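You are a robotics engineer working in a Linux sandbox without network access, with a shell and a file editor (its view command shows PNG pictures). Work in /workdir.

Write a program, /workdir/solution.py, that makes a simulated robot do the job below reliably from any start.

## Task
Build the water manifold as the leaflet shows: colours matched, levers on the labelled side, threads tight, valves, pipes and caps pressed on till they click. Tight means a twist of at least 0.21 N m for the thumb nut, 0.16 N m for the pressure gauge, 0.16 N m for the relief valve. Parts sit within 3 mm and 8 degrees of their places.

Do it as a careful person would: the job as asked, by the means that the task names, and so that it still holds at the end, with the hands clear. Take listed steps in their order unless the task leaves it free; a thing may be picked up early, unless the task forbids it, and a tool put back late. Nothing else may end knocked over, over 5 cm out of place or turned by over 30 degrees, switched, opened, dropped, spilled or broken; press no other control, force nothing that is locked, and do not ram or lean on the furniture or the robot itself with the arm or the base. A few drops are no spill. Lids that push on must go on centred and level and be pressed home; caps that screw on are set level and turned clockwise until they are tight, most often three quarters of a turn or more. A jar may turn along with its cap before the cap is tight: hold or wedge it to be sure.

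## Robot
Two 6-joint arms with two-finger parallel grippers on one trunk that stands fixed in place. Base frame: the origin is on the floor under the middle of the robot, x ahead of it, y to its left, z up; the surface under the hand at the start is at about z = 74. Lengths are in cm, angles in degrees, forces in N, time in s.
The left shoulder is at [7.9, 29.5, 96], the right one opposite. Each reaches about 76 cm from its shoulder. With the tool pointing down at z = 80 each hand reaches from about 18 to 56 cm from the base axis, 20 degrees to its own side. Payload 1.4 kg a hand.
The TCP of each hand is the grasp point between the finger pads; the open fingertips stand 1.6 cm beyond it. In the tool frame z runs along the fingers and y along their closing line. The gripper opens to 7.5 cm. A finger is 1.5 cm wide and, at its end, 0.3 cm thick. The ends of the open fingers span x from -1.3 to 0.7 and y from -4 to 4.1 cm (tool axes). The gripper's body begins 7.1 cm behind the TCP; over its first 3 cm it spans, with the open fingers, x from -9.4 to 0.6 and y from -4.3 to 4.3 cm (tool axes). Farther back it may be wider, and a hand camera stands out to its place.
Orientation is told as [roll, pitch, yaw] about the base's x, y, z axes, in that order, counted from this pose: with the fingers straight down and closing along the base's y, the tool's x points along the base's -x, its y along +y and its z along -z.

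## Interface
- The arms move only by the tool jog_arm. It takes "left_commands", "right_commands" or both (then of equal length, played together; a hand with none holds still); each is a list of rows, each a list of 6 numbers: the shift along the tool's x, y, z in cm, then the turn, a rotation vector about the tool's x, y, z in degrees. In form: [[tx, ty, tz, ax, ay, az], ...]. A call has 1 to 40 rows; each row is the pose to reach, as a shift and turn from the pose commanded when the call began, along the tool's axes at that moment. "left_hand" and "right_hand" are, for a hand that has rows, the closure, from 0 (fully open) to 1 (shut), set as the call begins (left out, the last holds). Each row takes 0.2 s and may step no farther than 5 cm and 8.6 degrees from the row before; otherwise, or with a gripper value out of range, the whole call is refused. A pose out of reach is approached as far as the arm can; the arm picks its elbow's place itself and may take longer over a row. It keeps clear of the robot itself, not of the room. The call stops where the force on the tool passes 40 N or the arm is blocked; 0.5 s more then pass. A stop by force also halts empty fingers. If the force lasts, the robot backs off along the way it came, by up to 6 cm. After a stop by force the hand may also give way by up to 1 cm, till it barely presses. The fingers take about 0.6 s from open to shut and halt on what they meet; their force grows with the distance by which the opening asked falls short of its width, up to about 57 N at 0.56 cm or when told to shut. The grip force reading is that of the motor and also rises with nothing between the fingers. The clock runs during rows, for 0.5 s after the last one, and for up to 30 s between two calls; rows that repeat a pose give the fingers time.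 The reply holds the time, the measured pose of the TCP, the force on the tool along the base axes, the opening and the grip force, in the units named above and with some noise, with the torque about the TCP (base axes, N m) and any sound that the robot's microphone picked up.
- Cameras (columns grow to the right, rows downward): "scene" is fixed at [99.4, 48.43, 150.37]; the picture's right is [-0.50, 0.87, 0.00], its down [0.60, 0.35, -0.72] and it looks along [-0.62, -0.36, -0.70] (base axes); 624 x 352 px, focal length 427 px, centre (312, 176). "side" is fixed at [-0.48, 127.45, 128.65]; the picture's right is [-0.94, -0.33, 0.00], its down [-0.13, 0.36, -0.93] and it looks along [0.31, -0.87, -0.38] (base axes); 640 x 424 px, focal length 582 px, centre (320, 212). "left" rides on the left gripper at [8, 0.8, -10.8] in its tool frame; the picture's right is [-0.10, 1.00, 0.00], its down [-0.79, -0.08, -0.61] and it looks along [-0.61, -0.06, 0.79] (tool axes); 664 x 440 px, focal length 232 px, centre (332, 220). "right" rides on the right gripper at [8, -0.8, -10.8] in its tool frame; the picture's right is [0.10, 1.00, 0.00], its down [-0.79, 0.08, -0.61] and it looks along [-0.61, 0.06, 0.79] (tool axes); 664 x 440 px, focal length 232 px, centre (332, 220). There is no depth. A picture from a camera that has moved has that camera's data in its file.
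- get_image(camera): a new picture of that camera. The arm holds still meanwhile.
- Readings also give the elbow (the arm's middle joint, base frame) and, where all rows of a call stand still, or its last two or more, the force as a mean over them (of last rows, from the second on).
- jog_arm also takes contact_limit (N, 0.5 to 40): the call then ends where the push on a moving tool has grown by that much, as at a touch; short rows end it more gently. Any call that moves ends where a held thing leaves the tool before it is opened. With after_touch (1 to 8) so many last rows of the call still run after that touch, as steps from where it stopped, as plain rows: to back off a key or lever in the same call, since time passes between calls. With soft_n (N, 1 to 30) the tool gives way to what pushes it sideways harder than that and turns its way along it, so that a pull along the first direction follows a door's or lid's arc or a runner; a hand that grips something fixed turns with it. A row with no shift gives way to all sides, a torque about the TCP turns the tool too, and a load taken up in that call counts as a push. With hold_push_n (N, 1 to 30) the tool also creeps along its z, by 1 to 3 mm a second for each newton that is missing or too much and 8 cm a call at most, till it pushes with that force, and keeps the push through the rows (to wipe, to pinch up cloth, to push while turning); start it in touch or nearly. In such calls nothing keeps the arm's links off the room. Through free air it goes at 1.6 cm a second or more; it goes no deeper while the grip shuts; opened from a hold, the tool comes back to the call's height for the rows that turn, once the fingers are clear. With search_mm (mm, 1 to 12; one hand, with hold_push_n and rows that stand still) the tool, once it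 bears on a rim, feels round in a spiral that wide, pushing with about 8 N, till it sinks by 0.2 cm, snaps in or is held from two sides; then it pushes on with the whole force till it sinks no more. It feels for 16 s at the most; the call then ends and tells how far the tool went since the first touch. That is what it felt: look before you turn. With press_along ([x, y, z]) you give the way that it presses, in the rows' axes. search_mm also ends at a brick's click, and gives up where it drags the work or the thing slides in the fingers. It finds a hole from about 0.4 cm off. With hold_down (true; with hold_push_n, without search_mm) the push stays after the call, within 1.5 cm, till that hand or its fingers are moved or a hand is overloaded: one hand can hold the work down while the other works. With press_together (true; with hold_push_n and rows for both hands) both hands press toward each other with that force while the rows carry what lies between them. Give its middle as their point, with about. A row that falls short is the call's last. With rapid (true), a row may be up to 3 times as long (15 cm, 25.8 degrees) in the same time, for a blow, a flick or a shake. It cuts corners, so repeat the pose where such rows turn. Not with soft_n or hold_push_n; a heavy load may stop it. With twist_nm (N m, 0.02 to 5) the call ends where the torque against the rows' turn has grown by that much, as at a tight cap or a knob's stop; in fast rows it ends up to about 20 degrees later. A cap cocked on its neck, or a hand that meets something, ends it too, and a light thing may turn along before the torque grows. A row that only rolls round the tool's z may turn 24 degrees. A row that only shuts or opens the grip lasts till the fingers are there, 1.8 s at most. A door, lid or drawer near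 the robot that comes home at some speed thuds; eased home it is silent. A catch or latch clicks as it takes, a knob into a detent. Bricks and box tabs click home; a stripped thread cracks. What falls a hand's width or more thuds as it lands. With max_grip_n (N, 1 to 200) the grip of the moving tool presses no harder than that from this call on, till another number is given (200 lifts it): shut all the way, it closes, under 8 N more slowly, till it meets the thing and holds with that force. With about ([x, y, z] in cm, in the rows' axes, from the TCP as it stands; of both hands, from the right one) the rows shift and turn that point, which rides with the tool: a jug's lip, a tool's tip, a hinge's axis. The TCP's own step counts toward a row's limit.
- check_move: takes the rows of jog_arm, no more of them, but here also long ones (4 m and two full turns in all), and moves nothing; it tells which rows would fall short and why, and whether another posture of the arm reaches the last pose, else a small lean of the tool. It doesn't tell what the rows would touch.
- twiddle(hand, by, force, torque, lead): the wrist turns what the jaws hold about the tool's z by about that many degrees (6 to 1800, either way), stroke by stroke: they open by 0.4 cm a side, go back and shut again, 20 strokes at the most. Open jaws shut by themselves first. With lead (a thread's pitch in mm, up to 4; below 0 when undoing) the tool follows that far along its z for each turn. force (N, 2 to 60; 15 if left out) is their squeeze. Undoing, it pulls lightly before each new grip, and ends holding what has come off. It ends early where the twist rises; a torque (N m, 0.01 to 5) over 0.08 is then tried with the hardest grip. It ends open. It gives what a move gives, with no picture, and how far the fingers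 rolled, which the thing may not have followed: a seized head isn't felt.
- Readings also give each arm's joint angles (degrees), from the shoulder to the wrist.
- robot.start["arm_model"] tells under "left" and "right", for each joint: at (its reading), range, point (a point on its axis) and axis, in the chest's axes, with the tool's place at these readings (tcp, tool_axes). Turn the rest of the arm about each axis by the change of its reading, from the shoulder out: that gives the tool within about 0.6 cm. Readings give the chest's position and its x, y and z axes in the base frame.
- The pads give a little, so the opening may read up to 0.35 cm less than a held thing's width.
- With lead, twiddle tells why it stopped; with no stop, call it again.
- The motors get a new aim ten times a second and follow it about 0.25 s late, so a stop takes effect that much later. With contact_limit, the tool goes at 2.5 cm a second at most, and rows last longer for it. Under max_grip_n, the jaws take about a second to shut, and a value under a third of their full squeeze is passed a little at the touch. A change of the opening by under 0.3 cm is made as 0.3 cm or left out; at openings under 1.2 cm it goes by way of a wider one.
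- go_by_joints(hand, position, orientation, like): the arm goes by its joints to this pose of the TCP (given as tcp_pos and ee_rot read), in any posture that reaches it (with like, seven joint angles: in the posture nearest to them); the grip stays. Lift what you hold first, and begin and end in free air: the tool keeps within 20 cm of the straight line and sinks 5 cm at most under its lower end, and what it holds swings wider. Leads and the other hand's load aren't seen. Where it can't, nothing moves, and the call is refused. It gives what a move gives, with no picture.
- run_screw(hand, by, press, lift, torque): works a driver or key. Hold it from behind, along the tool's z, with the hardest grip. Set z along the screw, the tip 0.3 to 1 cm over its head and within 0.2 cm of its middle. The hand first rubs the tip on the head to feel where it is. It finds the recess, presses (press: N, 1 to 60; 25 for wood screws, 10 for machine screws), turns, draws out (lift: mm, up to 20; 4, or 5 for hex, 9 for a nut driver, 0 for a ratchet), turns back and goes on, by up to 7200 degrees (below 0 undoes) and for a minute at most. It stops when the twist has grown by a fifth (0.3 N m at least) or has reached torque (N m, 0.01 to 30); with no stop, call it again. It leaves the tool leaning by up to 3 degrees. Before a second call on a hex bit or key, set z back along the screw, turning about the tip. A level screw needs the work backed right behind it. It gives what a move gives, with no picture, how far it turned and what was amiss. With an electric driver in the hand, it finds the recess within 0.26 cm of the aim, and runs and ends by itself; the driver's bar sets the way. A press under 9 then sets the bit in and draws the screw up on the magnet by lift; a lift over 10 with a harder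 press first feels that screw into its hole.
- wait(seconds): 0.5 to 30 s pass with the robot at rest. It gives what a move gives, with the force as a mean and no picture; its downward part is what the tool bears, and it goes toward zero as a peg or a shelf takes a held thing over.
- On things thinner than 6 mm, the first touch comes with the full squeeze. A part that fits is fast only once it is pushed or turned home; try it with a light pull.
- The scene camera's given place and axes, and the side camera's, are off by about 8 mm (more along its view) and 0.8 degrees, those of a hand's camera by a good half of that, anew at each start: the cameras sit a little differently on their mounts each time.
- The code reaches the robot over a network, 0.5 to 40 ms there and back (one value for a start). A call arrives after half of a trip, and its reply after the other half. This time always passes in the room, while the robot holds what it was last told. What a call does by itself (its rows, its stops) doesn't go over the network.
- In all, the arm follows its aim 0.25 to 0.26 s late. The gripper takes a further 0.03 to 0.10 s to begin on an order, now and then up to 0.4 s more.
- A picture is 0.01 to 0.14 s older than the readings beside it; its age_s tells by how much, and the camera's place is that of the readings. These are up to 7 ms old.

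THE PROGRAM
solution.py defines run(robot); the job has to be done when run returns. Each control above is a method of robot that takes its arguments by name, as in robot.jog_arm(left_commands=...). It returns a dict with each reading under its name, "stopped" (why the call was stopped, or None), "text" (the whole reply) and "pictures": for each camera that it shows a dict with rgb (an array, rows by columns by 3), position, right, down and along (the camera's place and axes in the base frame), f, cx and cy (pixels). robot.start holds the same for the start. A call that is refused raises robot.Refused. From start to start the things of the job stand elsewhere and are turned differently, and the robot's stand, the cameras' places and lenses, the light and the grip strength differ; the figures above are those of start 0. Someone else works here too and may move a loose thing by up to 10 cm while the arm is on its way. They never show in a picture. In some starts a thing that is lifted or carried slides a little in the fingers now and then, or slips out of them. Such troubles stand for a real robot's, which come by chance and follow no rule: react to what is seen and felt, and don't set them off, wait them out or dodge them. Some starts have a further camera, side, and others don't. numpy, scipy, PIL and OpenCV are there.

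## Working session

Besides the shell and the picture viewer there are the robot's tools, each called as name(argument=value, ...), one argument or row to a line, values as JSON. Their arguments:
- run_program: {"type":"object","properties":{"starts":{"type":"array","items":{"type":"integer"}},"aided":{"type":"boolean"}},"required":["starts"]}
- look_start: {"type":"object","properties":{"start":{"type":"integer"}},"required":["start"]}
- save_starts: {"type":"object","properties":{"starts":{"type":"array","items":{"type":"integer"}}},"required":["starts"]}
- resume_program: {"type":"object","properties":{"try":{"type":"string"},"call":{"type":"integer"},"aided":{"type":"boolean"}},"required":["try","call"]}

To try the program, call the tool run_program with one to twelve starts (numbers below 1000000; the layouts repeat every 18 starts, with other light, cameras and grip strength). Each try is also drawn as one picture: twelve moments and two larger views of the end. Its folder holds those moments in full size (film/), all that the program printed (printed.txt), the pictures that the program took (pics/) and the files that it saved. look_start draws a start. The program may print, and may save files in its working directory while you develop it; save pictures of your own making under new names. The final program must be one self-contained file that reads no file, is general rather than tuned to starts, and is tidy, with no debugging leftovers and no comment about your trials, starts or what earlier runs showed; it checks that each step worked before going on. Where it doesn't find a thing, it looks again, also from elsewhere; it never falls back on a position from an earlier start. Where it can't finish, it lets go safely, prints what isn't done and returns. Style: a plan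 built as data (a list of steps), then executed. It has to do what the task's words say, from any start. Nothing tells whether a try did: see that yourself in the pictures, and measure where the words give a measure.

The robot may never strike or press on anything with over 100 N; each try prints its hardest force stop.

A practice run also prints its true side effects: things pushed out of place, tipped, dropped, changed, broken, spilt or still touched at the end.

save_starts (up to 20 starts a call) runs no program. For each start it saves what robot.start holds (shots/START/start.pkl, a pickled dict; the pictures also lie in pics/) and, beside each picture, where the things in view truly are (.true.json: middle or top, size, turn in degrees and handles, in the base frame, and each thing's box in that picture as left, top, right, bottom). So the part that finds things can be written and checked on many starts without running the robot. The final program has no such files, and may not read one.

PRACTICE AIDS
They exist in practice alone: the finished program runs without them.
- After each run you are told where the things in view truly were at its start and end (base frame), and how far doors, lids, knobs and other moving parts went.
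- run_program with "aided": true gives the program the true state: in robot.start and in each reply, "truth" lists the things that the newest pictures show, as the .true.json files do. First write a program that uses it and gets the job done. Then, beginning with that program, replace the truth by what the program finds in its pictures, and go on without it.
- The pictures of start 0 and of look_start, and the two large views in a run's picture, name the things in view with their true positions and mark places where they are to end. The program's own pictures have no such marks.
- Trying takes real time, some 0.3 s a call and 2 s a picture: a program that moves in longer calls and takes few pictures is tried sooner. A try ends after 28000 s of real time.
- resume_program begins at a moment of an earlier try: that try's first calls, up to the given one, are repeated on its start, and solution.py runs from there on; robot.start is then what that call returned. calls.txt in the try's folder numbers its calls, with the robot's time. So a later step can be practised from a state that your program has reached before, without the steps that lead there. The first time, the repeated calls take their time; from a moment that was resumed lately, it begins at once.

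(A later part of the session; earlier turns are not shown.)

```bash
cd /workdir && ls && wc -l src/*.py && cat build.sh && cat lab.py | head -150
```

```text
__pycache__
ba.py
ba2.py
build.sh
colours.py
data.py
dev.py
drops.txt
ed.py
em.py
em2.py
geo.py
kin.py
lab.py
lagdata.py
lg
pics
py
rec.py
recal.py
resume.txt
runs
shots
show.py
sol.py
solution.py
src
start0
tmp
zs.py
   132 src/10_geometry.py
    69 src/20_solids.py
   184 src/25_parts.py
    33 src/27_colours.py
   228 src/30_vision.py
   259 src/35_detect.py
   144 src/40_arm.py
   115 src/45_scene.py
   250 src/50_motion.py
   238 src/60_world.py
   279 src/70_plan.py
   350 src/80_skills.py
   189 src/85_joints.py
   297 src/90_job.py
  2767 total
#!/bin/bash
cd /workdir; cat src/*.py > sol.py; python3 -m py_compile sol.py
"""dev harness: logging, checkpoints, fake robot for offline planning"""
import sys,os,pickle,time,traceback
sys.path.insert(0,'/workdir')
import sol,rec
from sol import *
np.set_printoptions(precision=2,suppress=True,linewidth=190)
BYNAME={k.name:k for k in STOCK}
_LOG=[None]; ROBOT=[None]
def log(*a):
    if _LOG[0] is None: _LOG[0]=open('dbg.txt','a')
    print(f'[{ROBOT[0].n if ROBOT[0] else 0}]',*a,file=_LOG[0],flush=True)
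class P(pickle.Pickler):
    def persistent_id(s,o):
        if isinstance(o,Kind): return ('kind',o.name)
        if isinstance(o,(rec.Rec,Replay)): return ('robot',)
class U(pickle.Unpickler):
    def persistent_load(s,p): return BYNAME[p[1]] if p[0]=='kind' else ROBOT[0]
def save(obj,name): P(open(name,'wb')).dump(obj)
def load(name):
    r=U(open(name,'rb')).load()
    if isinstance(r,tuple) and hasattr(r[1],'scene'):
        for k,v in r[1].shunned.items(): v[:]=[x for x in v if isinstance(x,tuple)]
        for a in r[1].arms:
            if a.palette and len(a.palette.table)<COLOURS:
                t=a.palette.table; a.palette.table=np.vstack([t,np.maximum(t[BRASS],t[[BLACK,BRIGHT]].max(0)//2)])
    return r
def checkpoint(state,tag=''):
    save((ROBOT[0].n,state),f'ck_{ROBOT[0].n}.pkl'); log('checkpoint',tag)
def begin(robot):
    """wraps the robot; gives the saved state when resumed"""
    ROBOT[0]=rec.Rec(robot)
    if robot.start['time']>0:
        n,state=load(open('/workdir/resume.txt').read().strip()); ROBOT[0].n=n
        return ROBOT[0],state
    return ROBOT[0],None
class Fake:
    """a robot that stands still, for offline planning"""
    def __init__(s,start=0): s.start=pickle.load(open(f'/workdir/shots/{start}/start.pkl','rb'))
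    def wait(s,**k): return s.start
    def get_image(s,camera): return s.start
def tw(a,b):
    d=twist_between(a,b); return np.r_[d[:3]/DEG,d[3:]]
def debug(shot,bodies,p,tag='',half=4.5):
    import show,cv2
    if ROBOT[0] is None: return
    im=np.hstack([show.zoom(shot,[],p,half,300),show.zoom(shot,bodies,p,half,300)])
    cv2.putText(im,tag,(50,14),0,.5,(0,255,255),1); cv2.imwrite(f'z_{ROBOT[0].n:04d}.png',im[:,:,::-1])
LAST={}; FORCE={}; PLATE0=[None]
def heard(r): return ' '.join(l for l in r['text'].split('\n') if l.startswith('heard'))
def log_force(arm,F,r):
    FORCE[arm.side]=F; LAST[0]=r
    if ROBOT[0]: watch_yaws(r)
    if r.get('time',0)>CAP_S[0]: raise TimeUp()
    if ROBOT[0] and (r.get('stopped') and 'twist' not in r['stopped'] or heard(r) and 'snap' not in heard(r)): log('   !!',arm.side,r.get('stopped'),heard(r),F)
def force(arm): return 'F'+str(FORCE[arm.side].round(0))
def truth(arm,kind=None):
    """true places of things of the held kind that are near the tool, from the plate's middle"""
    kind=kind or (arm.held and arm.held.kind); T=LAST[0].get('truth') or []
    for t in T:
        if 'plate' in t['name']: PLATE0[0]=np.array([*t['centre'][:2],74])
    if not kind or PLATE0[0] is None: return ''
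    c=[t for t in T if t['name']==kind.name and size(np.array(t['centre'])-arm.told[:3,3])<12]
    if not c: return ''
    t=min(c,key=lambda t:size(np.array(t['centre'])-arm.told[:3,3]))
    return 'T(%.1f %.1f %.1f t%d y%d)'%(*(np.array(t['centre'])-PLATE0[0])[:2],t['foot_top_z'][0]-74,t['tilt'],t['yaw'])
def log_plan(costs,hops,n):
    if hops>1: log('  plan failed: start',np.isfinite(costs[0]).sum((1,2)),'goal',np.isfinite(costs[1]).sum((1,2)),'stops',len(costs)-2,'checked',n)
def lean(T): return round(np.degrees(np.arccos(-T[2,2].clip(-1,1)))*np.sign(T[2,0]))
def carry_text(c): return f"{c.arm.side[0]} w{c.grasp.width} {lean(c.start@c.grasp.frame)}>{lean(c.end@c.grasp.frame)}"+(' SHOVE' if c.shove else '')+('' if c.final else f" stop{c.end[:2,3].round()}{'u' if c.end[2,2]>.9 else ''}")
def log_carry(fitting,part,c): log(' carry',part.kind.name,part.centre,round(part.frame[2,2],2),carry_text(c))
T0=time.time()
def rss():
    import resource; return resource.getrusage(resource.RUSAGE_SELF).ru_maxrss//1024
def log_step(job,fitting):
    if ROBOT[0]: checkpoint(job,f'== {fitting.name} sim {LAST[0]["time"] if LAST else 0}')
def log_trouble(fitting,t): log('TROUBLE',fitting and fitting.name,t,'' if isinstance(t,Trouble) else traceback.format_exc())
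def log_survey(job,shots):
    log('survey',len(shots),'missing',[k.name for k in job.scene.missing()],'trays',{k:tw(job.scene.plate,v)[2:5] for k,v in job.scene.trays.items()})
def true_part(part):
    c=[t for t in LAST[0].get('truth') or [] if t['name']==part.kind.name]
    if not c: return ''
    t=min(c,key=lambda t:size(np.array(t['centre'])-part.centre)); return f"TRUE {t['centre']} tilt {t['tilt']}"
DROP=[0]; RNG=np.random.default_rng(os.getpid())
def debug_drop(arm):
    if not DROP[0]: return
    DROP[0]-=1; tool=shifted(arm.tool,[*RNG.uniform(-2,2,2),RNG.uniform(0,2)]); sc=arm.scene
    things=[apply(f,s.centre) for k,f in sc.trays.items() for s in PEGS[k]]+[apply(f,p) for f in sc.trays.values() for p in [(13.8,0,0),(0,12.3,0),(0,-12.3,0),(5,12.3,0),(-5,-12.3,0),(-5,12.3,0),(5,-12.3,0)]]
    things=sorted(things,key=lambda p:size(p-arm.load[:3,3])+RNG.uniform(0,8))
    for p,a in itertools.product(things,RNG.permutation([-45,-30,-15,0,30])):
        t=tool@pose(rotation=about(Y,a*DEG)); c=apply(t@arm.hold,arm.held.kind.middle); low=apply(t@arm.hold,arm.held.kind.corners)[:,2].min()
        t=shifted(t,[*(p-c)[:2]+RNG.uniform(-1,1,2),77.5-low]); j=arm.solve(t)
        if arm.chain.margin(j)>3*DEG and arm.gap_at(j,sc.obstacles(arm.held),arm.width+1.5)>1: arm.travel(t); break
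    log(' DROP',arm.held.kind.name,arm.load[:3,3],'tilt',round(np.degrees(np.arccos(arm.load[2,2].clip(-1,1)))))
    arm.play([arm.command]*2,arm.width+1.5); arm.shift(3*Z); arm.check(arm.play([arm.command]*3,0.0))
def true_yaw(kind):
    T=LAST[0].get('truth') or []; p=[t for t in T if 'plate' in t['name']]; c=[t for t in T if t['name']==kind.name]
    return f"TRUE {(c[0]['yaw']-p[0]['yaw']+180)%360-180:.1f} (plate {p[0]['yaw']})" if p and c else ''
YAWS={}
def watch_yaws(r):
    for t in r.get('truth') or []:
        if 'lever' in t['name'] and 79.7<t['foot_top_z'][0]<80.1:
            if abs(YAWS.get(t['name'],999)-t['yaw'])>2: log('   YAW',t['name'],t['yaw']); YAWS[t['name']]=t['yaw']
def debug_examine(shots,found,part):
    import show,cv2
    if ROBOT[0] is None: return
    im=np.hstack([show.zoom(sh,[f.body for f in found],part.centre,4.5,200) for sh in shots]); cv2.imwrite(f'z_{ROBOT[0].n:04d}.png',np.pad(im,((0,100),(0,0),(0,0)))[:,:,::-1])
def mode():
    m=dict(l.split() for l in open('/workdir/drops.txt') if l.strip()); return m.get(os.getcwd().split('start')[-1],'')
def debug_twist(job,fitting,goal):
    if ROBOT[0] and mode()=='twist' and fitting.name.startswith('valve') and fitting.name not in job.parts:
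        goal[:]=goal@pose(rotation=about(Z,[12,-9,0,20][fitting.port]*DEG))
class TimeUp(BaseException): pass
CAP_S=[3600]
for _n in 'true_yaw debug_examine debug_twist true_part debug_drop log tw debug heard log_force force truth log_plan log_carry log_step log_trouble log_survey'.split(): setattr(sol,_n,globals()[_n])
def replay_shot(run,n,arm):
    """the Shot that arm.look() gave at call n of a recorded run"""
    import dev
    for m,cam,p,last in dev.shots(run):
        if m==n:
            p=dict(p); p['rgb']=dev.rgb(p)
            class R:
                def wait(s,**k): return last
                def get_image(s,camera): return {'pictures':{camera:p}}
            arm.robot=R(); arm.joints=None; sh=arm.look(); return sh,p.get('truth')
def main(robot,steps=None,only=None):
    """like sol.run, but resumable"""
    robot,job=begin(robot)
    try:
        try:
            if job is None: job=Job(robot); job.prepare(); checkpoint(job,f'prepared real {time.time()-T0:.0f} cpu {time.process_time():.0f}')
            if mode()=='drop':
                CAP_S[0]=2400; job.labels=list(LABELLED); steps=0
                K=[VALVES['blue'],PIPES['red'],RELIEF,VALVES['red'],NUT,PIPES['blue'],VALVES['white'],CAP,GAUGE,VALVES['green'],PIPES['white'],SPACER,CAP,NUT]
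                for k,kind in enumerate(np.roll(K,-3*int(os.getcwd()[-1]))):
                    DROP[0]=2; f=Fitting(f'drop {k} {kind.name}',kind,'plate',0,PLATE_TOP,Loose(1.0,0.6))
                    for _ in range(7):
                        try:
                            log_step(job,f); spot=apply(job.scene.plate,((k%2)*4.6-2.3,(k//2-3)*4.2,PLATE_TOP)); goal=pose(spot)
                            p=job.loose_part(kind,pose(job.scene.plate[:3,3]+40*X) if DROP[0]==2 else goal) 
                            if DROP[0]<2: p=min([q for q in job.scene.parts if q.kind is kind],key=lambda q:q.frame[2,2]-2*q.unsure)
                            c=job.fetch(f,p,goal); set_down(c.arm,c.end); c.arm.look(); log(' PUT',true_part(p)); break
                        except FAULTS as t: log_trouble(f,t); job.tidy_up()
            for step in PLAN[:steps]: job.do([f for f in step if only is None or f.name in only])
        except Trouble as t: log('GIVING UP',t)
        job.finish(); checkpoint(job,f'END real {time.time()-T0:.0f} cpu {time.process_time():.0f} sim {LAST[0]["time"]} rss {rss()} done {len(job.done)}')
    except TimeUp: log('TIME UP')
    except Exception: log('CRASH',traceback.format_exc())
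class Replay:
    """feeds a recorded run's replies back, from call n on"""
    class Refused(Exception): pass
```

```bash
cd /workdir && cat src/70_plan.py
```

```text
# ---------------------------------------------------------------- choosing arms, grasps and stops on the way

TIP_CORNERS = np.array([(0.65, 0, FINGERTIP), (-0.72, 0, FINGERTIP)])
LOWEST = hand_balls(4.0)[ConvexHull(hand_balls(4.0)[:, :3]).vertices]


@dataclass(eq=False)
class Grasp:
    """A pose of the tool in a part's axes, with the opening on the part and the one that clears it."""
    frame: np.ndarray
    width: float
    span: float
    cost: float


@functools.cache
def grasps_of(kind):
    """The grasps in which nothing but the finger pads touches the part."""
    found, skin = [], np.vstack([solid.skin(0.25) for solid in kind.solids])
    skin = skin if kind.keyed else np.vstack([skin, apply(SPINS[2], skin)])
    for grip in kind.grips:
        leans = [0] if grip.endwise else [lean for lean in range(-175, 181, 5)
                                          if grip.leans[0] <= abs(lean) <= grip.leans[1]]
        for spin, lean, roll in itertools.product(grip.turns, leans, (90, -90) if grip.endwise else [0]):
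            frame = tool_pose((0, 0, grip.height), spin * DEG, lean * DEG, roll * DEG)
            sideways = frame[:3, 1] * np.sign(frame[0, 1]) * grip.offset
            frame = shifted(frame, sideways - frame[:3, 2] * (FINGERTIP - grip.depth) - frame[:3, 0] * PAD_MIDDLE)
            if abs(lean) > 40:
                inward = unit(frame[:3, 2] * [1, 1, 0])
                frame = shifted(frame, -inward * max((apply(frame, TIP_CORNERS) @ inward).max() - grip.depth - 0.1, 0))
            points = apply(inverse(frame), skin)
            points[:, 1] = abs(points[:, 1])
            beyond = points[points[:, 1] > grip.width / 2 + grip.bulge] - Y * grip.width / 2
            if all((solid.distance(beyond + shift * X) > 0).all() for solid in FINGER_ROOM for shift in (-0.2, 0.2)):
                found.append(Grasp(frame, grip.width, grip.width if kind is BAR else 2 * points[:, 1].max(), grip.cost))
    return found


def stances(kind, frame):
    """All poses in which a part looks the same as in this one."""
    return frame[..., None, :, :] @ (SPINS[:1] if kind.keyed else SPINS)


def reach_costs(arm, tools, rises, skew=0.2):
    """About what it costs the arm to stand at these heights over each pose; infinite where it cannot.

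    The skew is how steep the fingers' closing line may be.
    """
    costs = np.full(tools.shape[:-2], np.inf, np.float32)
    likely = (abs(tools[..., 2, 1]) < skew) & (tools[..., 2, 2] < 0.2)
    lowest = (tools[likely][:, 2, :3] @ LOWEST[:, :3].T - LOWEST[:, 3]).min(-1) + tools[likely][:, 2, 3]
    likely[likely] = lowest > TABLE + 0.1
    if likely.any():
        tools = tools[likely]
        usual = arm.solve(arm.calibration.foot @ tool_pose((42, 12 * arm.sign, 79), pitch=-15 * DEG))
        links = inverse(arm.calibration.arm_error(usual)) @ tools @ inverse(arm.link_to_tool)
        joints = np.array([arm.chain.backward(shifted(links, rise * Z)) for rise in rises])
        margin = arm.chain.margin(joints).min(0)
        costs[likely] = np.where(margin > 3.5 * DEG, 2 * np.exp(-margin / (5 * DEG))
                                 + leaning(tools) ** 2 + 6 * abs(tools[:, 2, 1])
                                 + 0.08 * np.nan_to_num(joints[0, :, 5]) ** 2, np.inf)
    return costs


def room(arm, tool, width, obstacles, rise):
    """The hand's least gap on its way up from a pose; below zero if it touches there or cannot reach."""
    up = arm.scene.way_up(tool)
    joints = arm.solve(shifted(tool, [0 * up, rise / 2 * up, rise * up]))
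    if arm.chain.margin(joints).min() < 3 * DEG:
        return -1.0
    spheres = arm.balls_at(joints[0], width)
    if obstacles.gap(spheres, 0.1) < 0.08 or arm.own_gap(joints, width) < 0.1:
        return -1.0
    return obstacles.gap(np.vstack([spheres + [*height * up, 0] for height in np.arange(0.7, rise + 0.7, 0.8)]), 1.0)


@dataclass
class Carry:
    """One carry of a part, or a mere shove with open fingers. The poses are the part's, turned as the grasp needs it."""
    part: Part
    arm: Arm
    grasp: Grasp
    start: np.ndarray
    end: np.ndarray
    final: bool = False
    shove: bool = False


class HemmedIn(Trouble):
    """No hand finds room round a loose part."""


def free_spots(arms, scene, part):
    """A few places on the bare table at which a part may be set down: before the plate, and near each arm."""
    spots = apply(scene.plate, np.c_[tuple(combinations(np.arange(-20, 10, 1.5), np.arange(-54, 55, 1.5), [0]))])
    spots[:, 2] = scene.floor(spots)
    obstacles, radius = scene.obstacles(part), part.kind.reach + 1.2
    ring = turned(about(Z, np.arange(16) * math.pi / 8), X * radius)
    around = np.vstack([balls(np.vstack([ring, ring * 0.65, ring * 0.3]) + 0.7 * Z, 0.3), [[0, 0, radius + 2, radius]]])
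    wishes = [apply(scene.plate, (x, y, 0)) for x, y in [(-11, 0), (-11, 9), (-11, -9), (-16, 0)]]
    wishes += [apply(arm.calibration.foot, (x, y * arm.sign, TABLE)) for arm in arms for x, y in [(30, 8), (38, 30)]]
    chosen = []
    for wish in wishes:
        for spot in spots[np.argsort(np.linalg.norm(spots - wish, axis=1))[:150]]:
            if all(size(spot - other) > 3.5 for other in chosen) and obstacles.gap(around + [*spot, 0], 0.4) > 0.3:
                chosen.append(spot)
                break
    return chosen


def free_stops(arms, scene, part):
    """Poses in which a part may be set down on its way.

    The table leaves the hand too little room for a quarter turn, so a squat part may be left to tip the last bit itself.
    """
    kind, obstacles = part.kind, scene.obstacles(part)
    if kind is BAR:
        frames = [scene.plate @ pose(-back * X) for back in (7.5, 10, 13, 16)]
        return [frame for frame in frames if obstacles.gap(placed(frame, balls(kind.skin + 0.5 * Z, 0))) > 0.4]
    rests = kind.rests + [kind.resting(tilt) for tilt in (10, 100) if kind.squat and part.frame[2, 2] < 0.5]
    frames = [pose(rotation=about(Z, yaw * DEG)) @ rest for rest in rests
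              for yaw in (range(0, 360, 20) if kind.keyed or abs(rest[2, 2]) < 0.99 else [0])]
    return [shifted(frame, spot) for spot in free_spots(arms, scene, part) for frame in frames]


def unsteady(kind, frames):
    """Whether a part that is let go in these poses may tip or roll."""
    return kind.squat & (abs(frames[..., 2, 2]) < 0.99) | (kind in PIPES.values()) & (frames[..., 2, 2] > 0.9)


def plan_stop(arms, scene, arm):
    """Where the arm can set down the part that it holds, as it holds it."""
    part, obstacles = arm.held, scene.obstacles(arm.held)
    poses = stances(part.kind, np.array(free_stops(arms, scene, part))).reshape(-1, 4, 4)
    tools = poses @ inverse(arm.hold)
    costs = reach_costs(arm, tools, [0, 5]) + 2.0 * unsteady(part.kind, poses)
    for k in np.argsort(costs)[:min(np.isfinite(costs).sum(), 200)]:
        if room(arm, tools[k], min(arm.width + 1, OPEN), obstacles, 5.0) > 0.2:
            return poses[k]
    raise Trouble(f"the {arm.side} arm finds no place to set the {part.kind.name} down")


def first_grasps(arms, part):
    """The ways in which an arm reaches a part where it lies, cheapest first, as the arm, the grasp and the part's pose."""
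    grasps, starts = grasps_of(part.kind), stances(part.kind, part.frame)
    tools = starts @ np.array([grasp.frame for grasp in grasps])[:, None]
    costs = np.array([reach_costs(arm, tools, [0, 5], 0.45) for arm in arms]) + [[grasp.cost] for grasp in grasps]
    order = np.transpose(np.unravel_index(np.argsort(costs, None)[:np.isfinite(costs).sum()], costs.shape))
    return [(arms[side], grasps[grasp], starts[stance]) for side, grasp, stance in order[:1500]]


def grasp_room(arm, grasp, frame, obstacles):
    return room(arm, frame @ grasp.frame, min(grasp.span + 0.8, OPEN), obstacles, 5.0)


def plan_aside(arms, scene, part, away_from):
    """How to move a part to the open table just as it lies, well away from a point; None if that cannot be done."""
    obstacles = scene.obstacles(part)
    spots = [spot for spot in free_spots(arms, scene, part) if size(spot - away_from) > 9]
    roomy = (option for option in first_grasps(arms, part) if spots and grasp_room(*option, obstacles) > 0.1)
    for arm, grasp, start in itertools.islice(roomy, 20):
        level = shifted(start, -np.r_[part.centre[:2], apply(start, part.kind.corners)[:, 2].min()])
        ends = np.vstack([shifted(SPINS @ level, spot) for spot in spots])
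        costs = reach_costs(arm, ends @ grasp.frame, [0, 5], 0.45)
        for end in ends[np.argsort(costs)[:min(np.isfinite(costs).sum(), 30)]]:
            if grasp_room(arm, grasp, end, obstacles) > 0.2:
                return Carry(part, arm, grasp, start, end)
    return None


def plan_clearing(arms, scene, part):
    """How to take away a loose neighbour that is in the hand's way to a part; None if that would not help."""
    loose = [other for other in scene.parts if not other.mounted and other is not part]
    fixed, near = scene.obstacles(part, *loose), [other for other in loose if size(other.centre - part.centre) < 14]
    roomy = (option for option in first_grasps(arms, part) if grasp_room(*option, fixed) > 0.1)
    hindrances = [[other for other in near if grasp_room(*option, Obstacles([other.body], 0.0)) < 0.5]
                  for option in itertools.islice(roomy, 30)]
    if not all(hindrances):
        return None
    carries = (plan_aside(arms, scene, other, part.centre) for other in dict.fromkeys(sum(sorted(hindrances, key=len), [])))
    return next(filter(None, carries), None)


def plan_shove(arms, scene, part):
    """How to push a part that is hemmed in out into the open, with the fingertips over the trays' rim."""
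    obstacles = scene.obstacles(part)
    core = balls(apply(part.frame, Z * np.linspace(0.5, part.kind.height - 0.5, 6)[:, None]), 0.4)
    for (arm, grasp, start), far in itertools.product(first_grasps(arms, part), (3.5, -3.5)):
        tool, width = start @ grasp.frame, min(grasp.span + 0.8, OPEN)
        push = far * unit(tool[:3, 1] * [1, 1, 0])
        raised = shifted(tool, Z * max(TABLE + TRAY_RIM + 0.25 - apply(tool, TIP_CORNERS)[:, 2].min(), 0))
        if (all(obstacles.gap(core + [*share * push, 0]) > 0 for share in (0.2, 0.4, 0.7, 1))
                and all(room(arm, shifted(raised, share * push), width, obstacles, 4.0) > 0.1 for share in (0, 0.5, 1))):
            return Carry(part, arm, Grasp(inverse(start) @ raised, grasp.width, grasp.span, 0.0), start,
                         shifted(start, push), shove=True)
    raise HemmedIn(f"no hand can get at the {part.kind.name}")


def plan_carry(arms, scene, part, goal, joint, shunned):
    """The first carry on the cheapest way that brings a part to its goal, by way of stops on the table if need be.

    At the goal the hand needs the room and the strength that the joint asks. The shunned poses of the tool, each with
    its arm and with 0 for the start or 1 for the goal, are those that have failed; poses like them cost more.
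    """
    kind, obstacles, rise, stroke = part.kind, scene.obstacles(part), joint.rise + 1.5, joint.spins
    grasps = grasps_of(kind)
    frames, extra = np.array([grasp.frame for grasp in grasps]), np.float32([grasp.cost for grasp in grasps])

    def priced(poses, rises, skew=0.2):
        tools = stances(kind, np.array(poses))[:, None] @ frames[:, None]
        return np.stack([reach_costs(arm, tools, rises, skew) + extra[:, None] / 2 for arm in arms], 1)

    if not part.mounted and sum(node == 0 for _, node, _ in shunned) > 1 and (carry := plan_clearing(arms, scene, part)):
        return carry
    poses = [part.frame, goal]
    costs = np.vstack([priced([part.frame], [0, 5], 0.45 if kind.propped(part.frame) else 0.2),
                       priced([goal], [0, 3 if part.mounted else rise])])
    costs[1] = np.mean([np.roll(costs[1], -k, -1) for k in range(stroke + 1)], 0) * 2
    costs[1] += [np.nan_to_num(joint.strain(arm, stances(kind, goal) @ frames[:, None], goal[:3, 3])) for arm in arms]
    for arm, node, tool in shunned:
        alike = np.einsum("...ij,ij", (stances(kind, poses[node]) @ frames[:, None])[..., :3, :3], tool[:3, :3]) > 2.8
        costs[node] += 0.8 * alike * (node == 0)
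        costs[node, arms.index(arm)] += 0.8 * alike
    checked = set()

    def holds(node, side, grasp):
        """Puts the hand's room into a grasp's cost at a place. Gives whether the cost stays as it was."""
        entry = (node, side, grasp, costs[node, side, grasp].argmin())
        if entry in checked:
            return True
        checked.add(entry)
        tools = stances(kind, poses[node])[(entry[3] + np.arange(stroke + 1 if node == 1 else 1)) % 24] @ frames[grasp]
        width, gap = min(grasps[grasp].span + (0.5 if node == 1 else 0.8), OPEN), 1.0
        for tool, height in zip(tools, [rise if node == 1 else 5.0] + [0.5] * stroke):
            gap = min(gap, room(arms[side], tool, width, obstacles, height)) if gap > 0 else gap
        costs[entry] += np.inf if gap < 0.08 else (1 - gap) ** 2 + 6 * math.exp(-gap / 0.2) * (gap < 1)
        return gap >= 1

    for hops, limit in [(1, np.inf)] if part.mounted else [(1, 5.0), (5, np.inf)]:
        if hops > 1:
            poses += free_stops(arms, scene, part)
            costs = np.vstack([costs, *[priced([stop], [2.5]) + np.float32(2 * unsteady(kind, stop)) for stop in poses[2:]]])
        least = costs.min(-1).reshape(len(poses), -1)
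        for _ in range(4000):
            total, way = cheapest_way(least, hops)
            if not total < limit:
                break
            entries = [(node, *divmod(link, len(grasps))) for a, link, b in way for node in (a, b)]
            if all([holds(*entry) for entry in entries]):
                (_, side, grasp), (node, _, _) = entries[:2]
                start, end = (stances(kind, poses[k])[costs[k, side, grasp].argmin()] for k in (0, node))
                return Carry(part, arms[side], grasps[grasp], start, end, node == 1)
            for node, side, grasp in entries:
                least[node, side * len(grasps) + grasp] = costs[node, side, grasp].min()
        log_plan(costs, hops, len(checked))
    if not part.mounted and np.isfinite(costs[1]).any():
        return plan_aside(arms, scene, part, part.centre) or plan_clearing(arms, scene, part) or plan_shove(arms, scene, part)
    raise Trouble(f"no arm can bring the {kind.name} to its place")


def cheapest_way(costs, hops):
    """The cheapest chain of (place, grasp, place) from place 0 to place 1, given each grasp's cost at each place."""
    reached, trail, best = np.r_[0.0, np.full(len(costs) - 1, np.inf)], [], (np.inf, [])
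    while len(trail) < hops and reached.min() < best[0]:
        taken = reached[:, None] + costs
        put = taken.min(0) + costs
        trail.append((taken.argmin(0), put.argmin(1)))
        reached = put.min(1)
        if reached[1] < best[0]:
            way, node = [], 1
            for sources, links in trail[::-1]:
                way.insert(0, (sources[links[node]], links[node], node))
                node = way[0][0]
            best = (reached[1], way)
        reached[:2] = np.inf
        reached += 3.0
    return best
```

```bash
cd /workdir && cat src/90_job.py
```

```text
# ---------------------------------------------------------------- the job

@dataclass(eq=False)
class Fitting:
    """One part of the leaflet: what goes on what, how far along it and how high over its foot, and how it holds.

    Where the kind is given by colour, the label at the port decides.
    """
    name: str
    kind: object
    base: str
    along: float
    height: float
    joint: Loose
    port: int = None


@dataclass(eq=False)
class LeverCheck:
    """A look at a fitted valve's lever, which is set right if it is off by more than the tolerance."""
    name: str
    valve: Fitting
    tolerance: float


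ENDS = [("inlet", 1), ("far", -1)]
SLEEVE_ON_STUD, BAR_ON_STUDS = Loose(rise=4.7, entry=0.6), Loose(rise=2.5, entry=0.6)
NUT_THREAD = Threaded(rise=2.08, entry=0.6, pitch=0.125, turns=6, twist=0.21, pace=8 * DEG)
STUB_THREAD = Threaded(rise=1.2, entry=0.3, pitch=0.2, turns=3, twist=0.16, pace=5 * DEG)
VALVE_FIT, CAP_FIT = Snapped(rise=1.5, entry=0.35), Snapped(rise=1.35, entry=0.35)
PIPE_FIT = Socketed(rise=1.55, entry=0.5)
VALVE_STEP = [Fitting(f"valve {k + 1}", VALVES, "bar", along, BAR_TOP, VALVE_FIT, k) for k, along in enumerate(PORTS)]

# The leaflet's steps in their order. The tasks within one step may be done in any order.
PLAN = [
    [Fitting(f"spacer at the {end} end", SPACER, "plate", k * STUD_SPAN, PLATE_TOP, SLEEVE_ON_STUD) for end, k in ENDS],
    [Fitting("bar", BAR, "plate", 0, PLATE_TOP + SPACER.height, BAR_ON_STUDS)],
    [Fitting(f"thumb nut at the {end} end", NUT, "plate", k * STUD_SPAN, PLATE_TOP + SPACER.height + TAB, NUT_THREAD)
     for end, k in ENDS],
    [Fitting("pressure gauge", GAUGE, "bar", STUB_SPAN, BAR_TOP, STUB_THREAD)],
    [Fitting("relief valve", RELIEF, "bar", -STUB_SPAN, BAR_TOP, STUB_THREAD)],
    VALVE_STEP,
    [LeverCheck(f"lever check at {valve.name}", valve, 4 * DEG) for valve in VALVE_STEP],
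    [Fitting(f"pipe {k + 1}", PIPES, f"valve {k + 1}", 0, 3.45, PIPE_FIT, k) for k in range(len(PORTS))],
    [Fitting(f"cap {k + 1}", CAP, f"pipe {k + 1}", 0, 5.55, CAP_FIT) for k in range(len(PORTS))],
    [LeverCheck(f"last lever check at {valve.name}", valve, 6.5 * DEG) for valve in VALVE_STEP],
]
ROUNDS, TRIES = 3, 4
FAULTS = (Trouble, ValueError, IndexError)


class Job:
    """Carries the plan out, and keeps track of what is where."""

    def __init__(self, robot):
        self.scene = Scene()
        self.arms = [Arm(robot, side, self.scene) for side in ("left", "right")]
        self.random = np.random.default_rng(0)
        self.labels, self.tumbled, self.lost_at = None, False, None
        self.parts, self.done, self.fast, self.shunned = {}, set(), set(), {}

    def use(self, arm):
        """Makes room for one arm."""
        for other in self.arms:
            if other is not arm:
                park(other)
        return arm

    def nearer_arm(self, point):
        return min(self.arms, key=lambda arm: size(apply(arm.calibration.foot, arm.chain.points[0]) - point))

    def prepare(self):
        """Calibrates both arms and finds the parts."""
        for arm in self.arms:
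            calibrate(self.use(arm), self.scene)
        place_trunk(self.arms, self.scene)
        for _ in range(2):
            if self.scene.missing():
                self.survey(table_places(self.scene))

    def survey(self, places):
        """Looks over some places of the table: drops the parts that have gone from there and finds the missing ones."""
        scene, shots = self.scene, []
        scene.surveyed = False
        for arm in self.arms:
            own = places[arm.sign * (places[:, 1] - scene.plate[1, 3]) > -3]
            if len(own) > 0.15 * len(places):
                own = scan(self.use(arm), scene, own, self.random)
                if arm.sign not in scene.trays and (tray := search_tray(own, scene, arm.sign)) is not None:
                    scene.trays[arm.sign] = tray
                shots += own
        if shots and not scene.leaflet_seen and (foot := search_leaflet(shots, scene)) is not None:
            scene.leaflet, scene.leaflet_seen = leaflet_at(foot, 1.2), True
        for part in scene.parts:
            views = [] if part.mounted else best_shots(shots, part.centre, 2)
            if views and size(views[0].origin - part.centre) < 36:
                if part.edges < 0.5 and part.unsure or all(track([view], scene, part, 1.0) is False for view in views):
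                    log('  stale', part.kind.name, part.centre)
                    scene.forget(part)
        if shots and scene.missing():
            scene.parts += find_parts(shots, scene, places, self.tumbled)
        scene.surveyed = True
        log_survey(self, shots)

    def loose_part(self, kind, goal, rank=0):
        """The loose part of a kind that is nearest to its goal, or the next by rank. Looks for one if none is known."""
        scene, places = self.scene, table_places(self.scene)
        for radius in (13, np.inf, np.inf, None):
            parts = [part for part in scene.parts if part.kind is kind and not part.mounted]
            if self.lost_at is None and parts:
                return sorted(parts, key=lambda part: size(part.centre - goal[:3, 3]))[rank % len(parts)]
            if radius is None:
                raise Trouble(f"no {kind.name} is to be seen")
            if self.lost_at is not None:
                places, self.lost_at = places[np.linalg.norm((places - self.lost_at)[:, :2], axis=1) < radius], None
            self.survey(places)
            self.tumbled |= kind in scene.missing()
            places = table_places(scene)

    def kind_for(self, fitting):
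        if fitting.port is None:
            return fitting.kind
        if self.labels is None:
            bar = self.parts["bar"]
            self.labels = read_labels(self.use(self.nearer_arm(bar.centre)), bar)
        return fitting.kind[self.labels[fitting.port]]

    def place_for(self, fitting):
        """Where a fitting's part is to sit, upright, in the plate's axes."""
        base = np.eye(4) if fitting.base == "plate" else inverse(self.scene.plate) @ self.parts[fitting.base].frame
        mouth = apply(base, (0, fitting.along, fitting.height + fitting.joint.rise))
        return pose(mouth - Z * fitting.joint.rise, about(Z, heading(base)))

    def fetch(self, fitting, wanted, goal):
        """Takes a part in a grasp that serves at its goal, setting it down and taking it anew as often as needed."""
        shunned = self.shunned.setdefault(fitting.name, [])
        for _ in range(8):
            part = wanted
            try:
                if part.unsure:
                    examine(self.use(self.nearer_arm(part.centre)), part)
                if not part.mounted:
                    self.scene.ground(part)
                carry = plan_carry(self.arms, self.scene, part, goal, fitting.joint, shunned)
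                log_carry(fitting, carry.part, carry)
                arm, part = self.use(carry.arm), carry.part
                turned_anew = part.mounted and not part.kind.keyed
                part.frame = pose(part.frame[:3, 3], carry.end[:3, :3]) if turned_anew else carry.start
                shunned.append((arm, 0, part.frame @ carry.grasp.frame))
                reach_down(arm, part, carry.grasp)
            except (Gone, HemmedIn):
                if part.mounted:
                    find_plate(arm)
                if not part.mounted or len(shunned) > 2 and fitting.name not in self.fast:
                    self.lose(part, part.centre)
                raise
            if carry.shove:
                self.lose(part, part.centre)
                arm.check(arm.shift((carry.end - carry.start)[:3, 3], 0.5))
                raise Trouble(f"the {part.kind.name} had to be pushed into the open first")
            take_hold(arm, part, carry.grasp)
            shunned.pop()
            if not part.mounted:
                lift(arm)
                debug_drop(arm)
            if carry.final:
                shunned.append((arm, 1, carry.end @ carry.grasp.frame))
                return carry
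            set_down(arm, carry.end)
        raise Trouble(f"the {wanted.kind.name} does not get nearer to its place")

    def fit(self, fitting, attempt):
        """Fetches a fitting's part, puts it on its mate, makes it fast and checks it."""
        scene, joint = self.scene, fitting.joint
        goal = self.place_for(fitting)
        debug_twist(self, fitting, goal)
        part = self.parts.get(fitting.name) or self.loose_part(self.kind_for(fitting), scene.plate @ goal, attempt // 2)
        carry = self.fetch(fitting, part, scene.plate @ goal)
        arm, place, fresh = carry.arm, inverse(scene.plate) @ carry.end, not part.mounted
        if fresh:
            part.clicked = False
            descent = self.enter(arm, place, joint)
            part.frame, part.mounted, self.parts[fitting.name] = arm.load, True, part
        else:
            squared = pose(arm.load[:3, 3], carry.end[:3, :3]) @ inverse(arm.hold)
            if not arm.line(squared, twist_nm=0.6)["stopped"] and part.kind.keyed:
                arm.settle(squared, 0.3, 0.3, 4)
            log('  squared', tw(squared, arm.tool), arm.moment, truth(arm))
            descent = Descent(arm, pose([*arm.load[:2, 3], carry.end[2, 3]], carry.end[:3, :3]), joint.rise)
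            descent.sink(0.8)
        fast = joint.fasten(arm, descent, fresh)
        let_go(arm)
        self.judge(fitting, part, place, fast, inspect(arm, part, place, fast))

    def judge(self, fitting, part, place, fast, miss):
        """Counts a fitting as done if it felt fast and looks right, or if it has felt fast twice."""
        if miss is None and not (fast and fitting.joint.felt):
            self.lose(part, part.centre)
            raise Trouble(f"the {part.kind.name} is not on its place")
        right = miss is None or looks_right(miss)
        if not (fast and (right or fitting.name in self.fast) or right and not fitting.joint.felt):
            self.fast |= {fitting.name} if fast else set()
            raise Trouble(f"the {part.kind.name} is not home yet")
        seat = self.scene.plate @ place
        part.frame = seat if miss is None else nudged(seat, miss * [0, 0, 1, 1, 1, 0])
        self.done.add(fitting.name)

    def check_lever(self, check, attempt):
        """Measures a valve's lever, and takes the valve again to turn it if it is off."""
        valve, place = self.parts[check.valve.name], self.place_for(check.valve)
        turn = lever_turn(self.use(self.nearer_arm(valve.centre)), valve, place)
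        valve.frame = pose(valve.frame[:3, 3], about(Z, heading(self.scene.plate @ place) + turn))
        if abs(turn) > min(check.tolerance + attempt * DEG, 7 * DEG):
            self.fast.add(check.valve.name)
            self.fit(check.valve, attempt)
            raise Trouble(f"the {valve.kind.name} had to be turned by {turn / DEG:.0f} degrees")
        self.done.add(check.name)

    def enter(self, arm, place, joint):
        """Brings the held part to its mate and feels it in."""
        for stride in (0.085, 0.15, 0.11):
            descent = Descent(arm, present(arm, place, joint.rise), joint.rise)
            descent.approach()
            if descent.feel_in(joint.entry, joint.hop, stride):
                descent.sink(0.8)
                if descent.is_in(joint.proud):
                    return descent
            arm.check(arm.shift(Z * (joint.rise + 3 - descent.height), 1.0))
        raise Trouble(f"the {arm.held.kind.name} does not find its way in")

    def lose(self, part, near):
        """Notes that a part has to be looked for."""
        self.scene.forget(part)
        self.parts = {name: other for name, other in self.parts.items() if other is not part}
        self.fast &= set(self.parts)
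        self.lost_at = near

    def recover(self):
        """Brings the hands back to being empty and clear, whatever has gone wrong."""
        for arm in self.arms:
            if arm.held and arm.held.mounted:
                let_go(arm)
            elif arm.emptied:
                self.lose(arm.held, arm.tool[:3, 3])
                arm.held, self.tumbled = None, True
            elif arm.held:
                part = arm.held
                arm.shift(3 * self.scene.way_up(arm.tool), 1.0)
                set_down(arm, plan_stop(self.arms, self.scene, arm))
                part.unsure |= self.tumbled and part.kind.squat
            if arm.gap_at(arm.joints, self.scene.obstacles(), OPEN) < CLEAR or arm.width < 1:
                arm.relax(min(arm.width + 1, OPEN))
                arm.shift(5 * self.scene.way_up(arm.tool), 1.0)

    def do(self, step):
        """Does the tasks of one step; one that keeps failing is tried again after the others."""
        building = isinstance(step[0], Fitting)
        for _, task, attempt in itertools.product(range(ROUNDS if building else 1), step, range(TRIES)):
            if task.name not in self.done:
                try:
                    log_step(self, task)
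                    (self.fit if building else self.check_lever)(task, attempt)
                except FAULTS as trouble:
                    print(f"{task.name}: {trouble}")
                    log_trouble(task, trouble)
                    self.tidy_up()
        if building and any(task.name not in self.done for task in step):
            raise Trouble("a step failed again and again")

    def tidy_up(self):
        for _ in range(3):
            try:
                return self.recover()
            except FAULTS as trouble:
                print(f"while clearing the hands: {trouble}")
                log_trouble(None, trouble)

    def finish(self):
        self.tidy_up()
        for arm in self.arms:
            try:
                park(arm)
            except FAULTS as trouble:
                print(trouble)


def run(robot):
    job = Job(robot)
    try:
        job.prepare()
        for step in PLAN:
            job.do(step)
    except FAULTS as trouble:
        print(f"Giving up: {trouble}")
    job.finish()
    left = [task.name for step in PLAN for task in step if task.name not in job.done]
    print(f"Not done: {', '.join(left)}" if left else "The manifold is built.")
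```

```bash
cd /workdir && cat tmp/q1.py; echo ------; cat tmp/smoke.py; echo -----; sed -n 150,200p lab.py; ls runs | tail -15
```

```text
import sys; sys.path.insert(0,'tmp')
from p4 import *
import time
lab._LOG[0]=sys.stdout
n,job=load('runs/031_start78/ck_592.pkl'); sc=job.scene
p=[p for p in sc.parts if p.kind is RELIEF][0]; why(job,p)
f=PLAN[4][0]; goal=sc.plate@job.place_for(f)
t=time.time(); c=plan_carry(job.arms,sc,p,goal,f.joint,[]); print(c.part.kind.name,carry_text(c),time.time()-t)
t=time.time(); c=plan_clearing(job.arms,sc,p); print(c and (c.part.kind.name,carry_text(c)),time.time()-t)
p=[p for p in sc.parts if p.kind is VALVES['green']][0]; why(job,p); print(p.centre, sc.trays[1][:3,3])
f=VALVE_STEP[3]; job.labels=list(LABELLED); goal=sc.plate@job.place_for(f)
t=time.time(); c=plan_carry(job.arms,sc,p,goal,f.joint,[]); print(c.part.kind.name,carry_text(c),time.time()-t)
print({k.name:len(grasps_of(k)) for k in STOCK})
# turning valves with everything on
for s in (77,79,81,82,84,89,87):
    run=f'runs/031_start{s}'; n,job=load(max(glob.glob(run+'/ck_*.pkl'),key=lambda f:int(f.split('_')[-1][:-4]))); sc=job.scene; out=[]
    for f in VALVE_STEP:
        try: out.append(carry_text(plan_carry(job.arms,sc,job.parts[f.name],sc.plate@job.place_for(f),f.joint,[])))
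        except Trouble as t: out.append('-')
    print(s,sc.plate[:2,3],out)
------
import sys; sys.path.insert(0,'/workdir/tmp')
from p4 import *
import dev,rec
lab._LOG[0]=open('/workdir/tmp/smoke.txt','w')
run='runs/031_start78'; job=first(run); sc=job.scene
PIC=Fake(6).start['pictures']
class Stub:
    class Refused(Exception): pass
    n=0; t=0
    def __init__(s): s.T={a.side:a.told.copy() for a in job.arms}; s.C=dict(s.T); s.w={'left':7.5,'right':7.5}; s.grip=2; s.floor=None; s.strokes=0; s.m=0
    def reply(s,stopped=None,text=''):
        r={'stopped':stopped,'text':text,'time':s.t}; s.n+=1
        for a in job.arms:
            T=s.T[a.side]; j=a.chain.backward(T)/DEG
            r.update({a.side+'_tcp_pos':T[:3,3],a.side+'_ee_rot':Rotation.from_matrix(T[:3,:3]@TOOL_DOWN.T).as_euler('xyz',degrees=True),a.side+'_joint angles':np.r_[j[:2],0,j[2:]],a.side+'_width':s.w[a.side],a.side+'_moment':[0,0,s.m],a.side+'_ft_force':[0,0,0]})
        return r
    def wait(s,seconds): s.t+=seconds; return s.reply()
    def get_image(s,camera):
        a=[a for a in job.arms if a.side==camera][0]; C=s.T[camera]@a.told_lens
        return {'pictures':{camera:dict(PIC[camera],position=C[:3,3],right=C[:3,0],down=C[:3,1],along=C[:3,2])}}
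    def jog_arm(s,**k):
        side='left' if 'left_commands' in k else 'right'; rows=np.array(k[side+'_commands']); prev=np.eye(4); assert np.isfinite(rows).all() and 0<len(rows)<=40
        for r in rows:
            P=pose(r[:3],turn(r[3:]*DEG)); d=twist_between(prev,P); prev=P
            if size(d[3:])>5 or size(d[:3])>8.6*DEG: print('REFUSE',d); traceback.print_stack(limit=5)
        s.C[side]=s.C[side]@P; s.T[side]=s.C[side].copy(); s.t+=.2*len(rows)+.5; stopped=None; text=''
        if side+'_hand' in k: s.w[side]=max(7.5*(1-k[side+'_hand']),s.grip if k[side+'_hand']==1 else 0)
        a=[a for a in job.arms if a.side==side][0]
        if s.floor is not None and a.held:
            z=(a.tool_at(a.chain.backward(s.T[side]))@a.hold)[2,3]
            if z<s.floor: s.T[side][2,3]+=s.floor-z; text='heard: snap' if s.floor-z>3 else ''
        if k.get('twist_nm',1)<.35 and len(rows)>3:
            s.strokes+=1
            if s.strokes%4==0: stopped='torque'; s.m=.6; s.C[side]=s.T[side].copy()
            else: s.m=.05
        return s.reply(stopped,text)
R=Stub(); lab.ROBOT[0]=None
for a in job.arms: a.robot=R; a.command=a.told
real={k:getattr(sol,k) for k in 'track second_thought sight_held sight_mount inspect lever_turn read_labels take_hold let_go'.split()}
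def both(name,fake):
    def f(*a,**k):
        keep=[(p,p.kind,p.frame) for p in sc.parts]; holds=[(x,x.hold) for x in job.arms]
        try: r=real[name](*a,**k)
        except Trouble: r=None
        for p,kk,fr in keep: p.kind,p.frame=kk,fr
        for x,h in holds: x.hold=h
        return fake(r,*a)
    setattr(sol,name,f)
both('track',lambda *a:True); both('second_thought',lambda *a:False); both('sight_held',lambda *a:None); both('inspect',lambda *a:np.zeros(6)); TURNS=itertools.cycle([9*DEG,0,0]); both('lever_turn',lambda *a:next(TURNS)); both('read_labels',lambda *a:list(LABELLED))
def fm(r,*a): r.frame=sc.plate; r.hits=r.total=200; return r
both('sight_mount',fm)
def th(arm,part,grasp): R.grip=grasp.width; real['take_hold'](arm,part,grasp)
sol.take_hold=th
def lg(arm): real['let_go'](arm); R.floor=None
sol.let_go=lg
D0=Descent.__init__
def D1(s,arm,seat,rise): D0(s,arm,seat,rise); R.floor=seat[2,3]
Descent.__init__=D1
job.fast=set(); job.shunned={}
for p in sc.parts:
    if p.kind in VALVES.values() and p.frame[2,2]<.5 and p.frame[2,0]<0:
        r=p.kind.rests[1 if p.frame[2,1]>0 else 2]; Q=about(Z,math.atan2(p.frame[1,2],p.frame[0,2])-math.atan2(r[1,2],r[0,2]))@r[:3,:3]
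        p.frame=pose(p.centre-Q@p.kind.middle,Q)
for step in PLAN:
    job.do(step); print(step[0].name,R.n,round(R.t))
job.finish(); print(len(job.done))
-----
    class Refused(Exception): pass
    def __init__(s,run,n=0):
        import dev
        s.L={x[0]:x for x in rec.load(run)}; s.n=n; s.pics={(m,c):p for m,c,p,l in dev.shots(run)}
        s.start=s.L[0][3]
    def __getattr__(s,name):
        if name.startswith('__'): raise AttributeError(name)
        def call(**kw):
            import dev
            s.n+=1; n,nm,k,r=s.L[s.n]; assert nm==name,(n,nm,name)
            if name=='get_image': r=dict(r); c=kw['camera']; p=dict(s.pics[n,c]); p['rgb']=dev.rgb(p); r['pictures']={c:p}
            return r
        return call
def offline(run,ck=None):
    """a Job (or None) wired to a replay of a run; logs go to stdout"""
    run=run if '/' in run else __import__('glob').glob('/workdir/runs/'+run)[0]
    ROBOT[0]=Replay(run,ck or 0); _LOG[0]=sys.stdout; os.makedirs('/workdir/tmp/off',exist_ok=True); run=os.path.abspath(run)
    job=load(f'{run}/ck_{ck}.pkl')[1] if ck else None
    os.chdir('/workdir/tmp/off'); os.system('rm -f z_*.png'); return job
030_start63
030_start65
030_start69
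031_start73
031_start75
031_start77
031_start78
031_start79
031_start81
031_start82
031_start83
031_start84
031_start86
031_start87
031_start89
```

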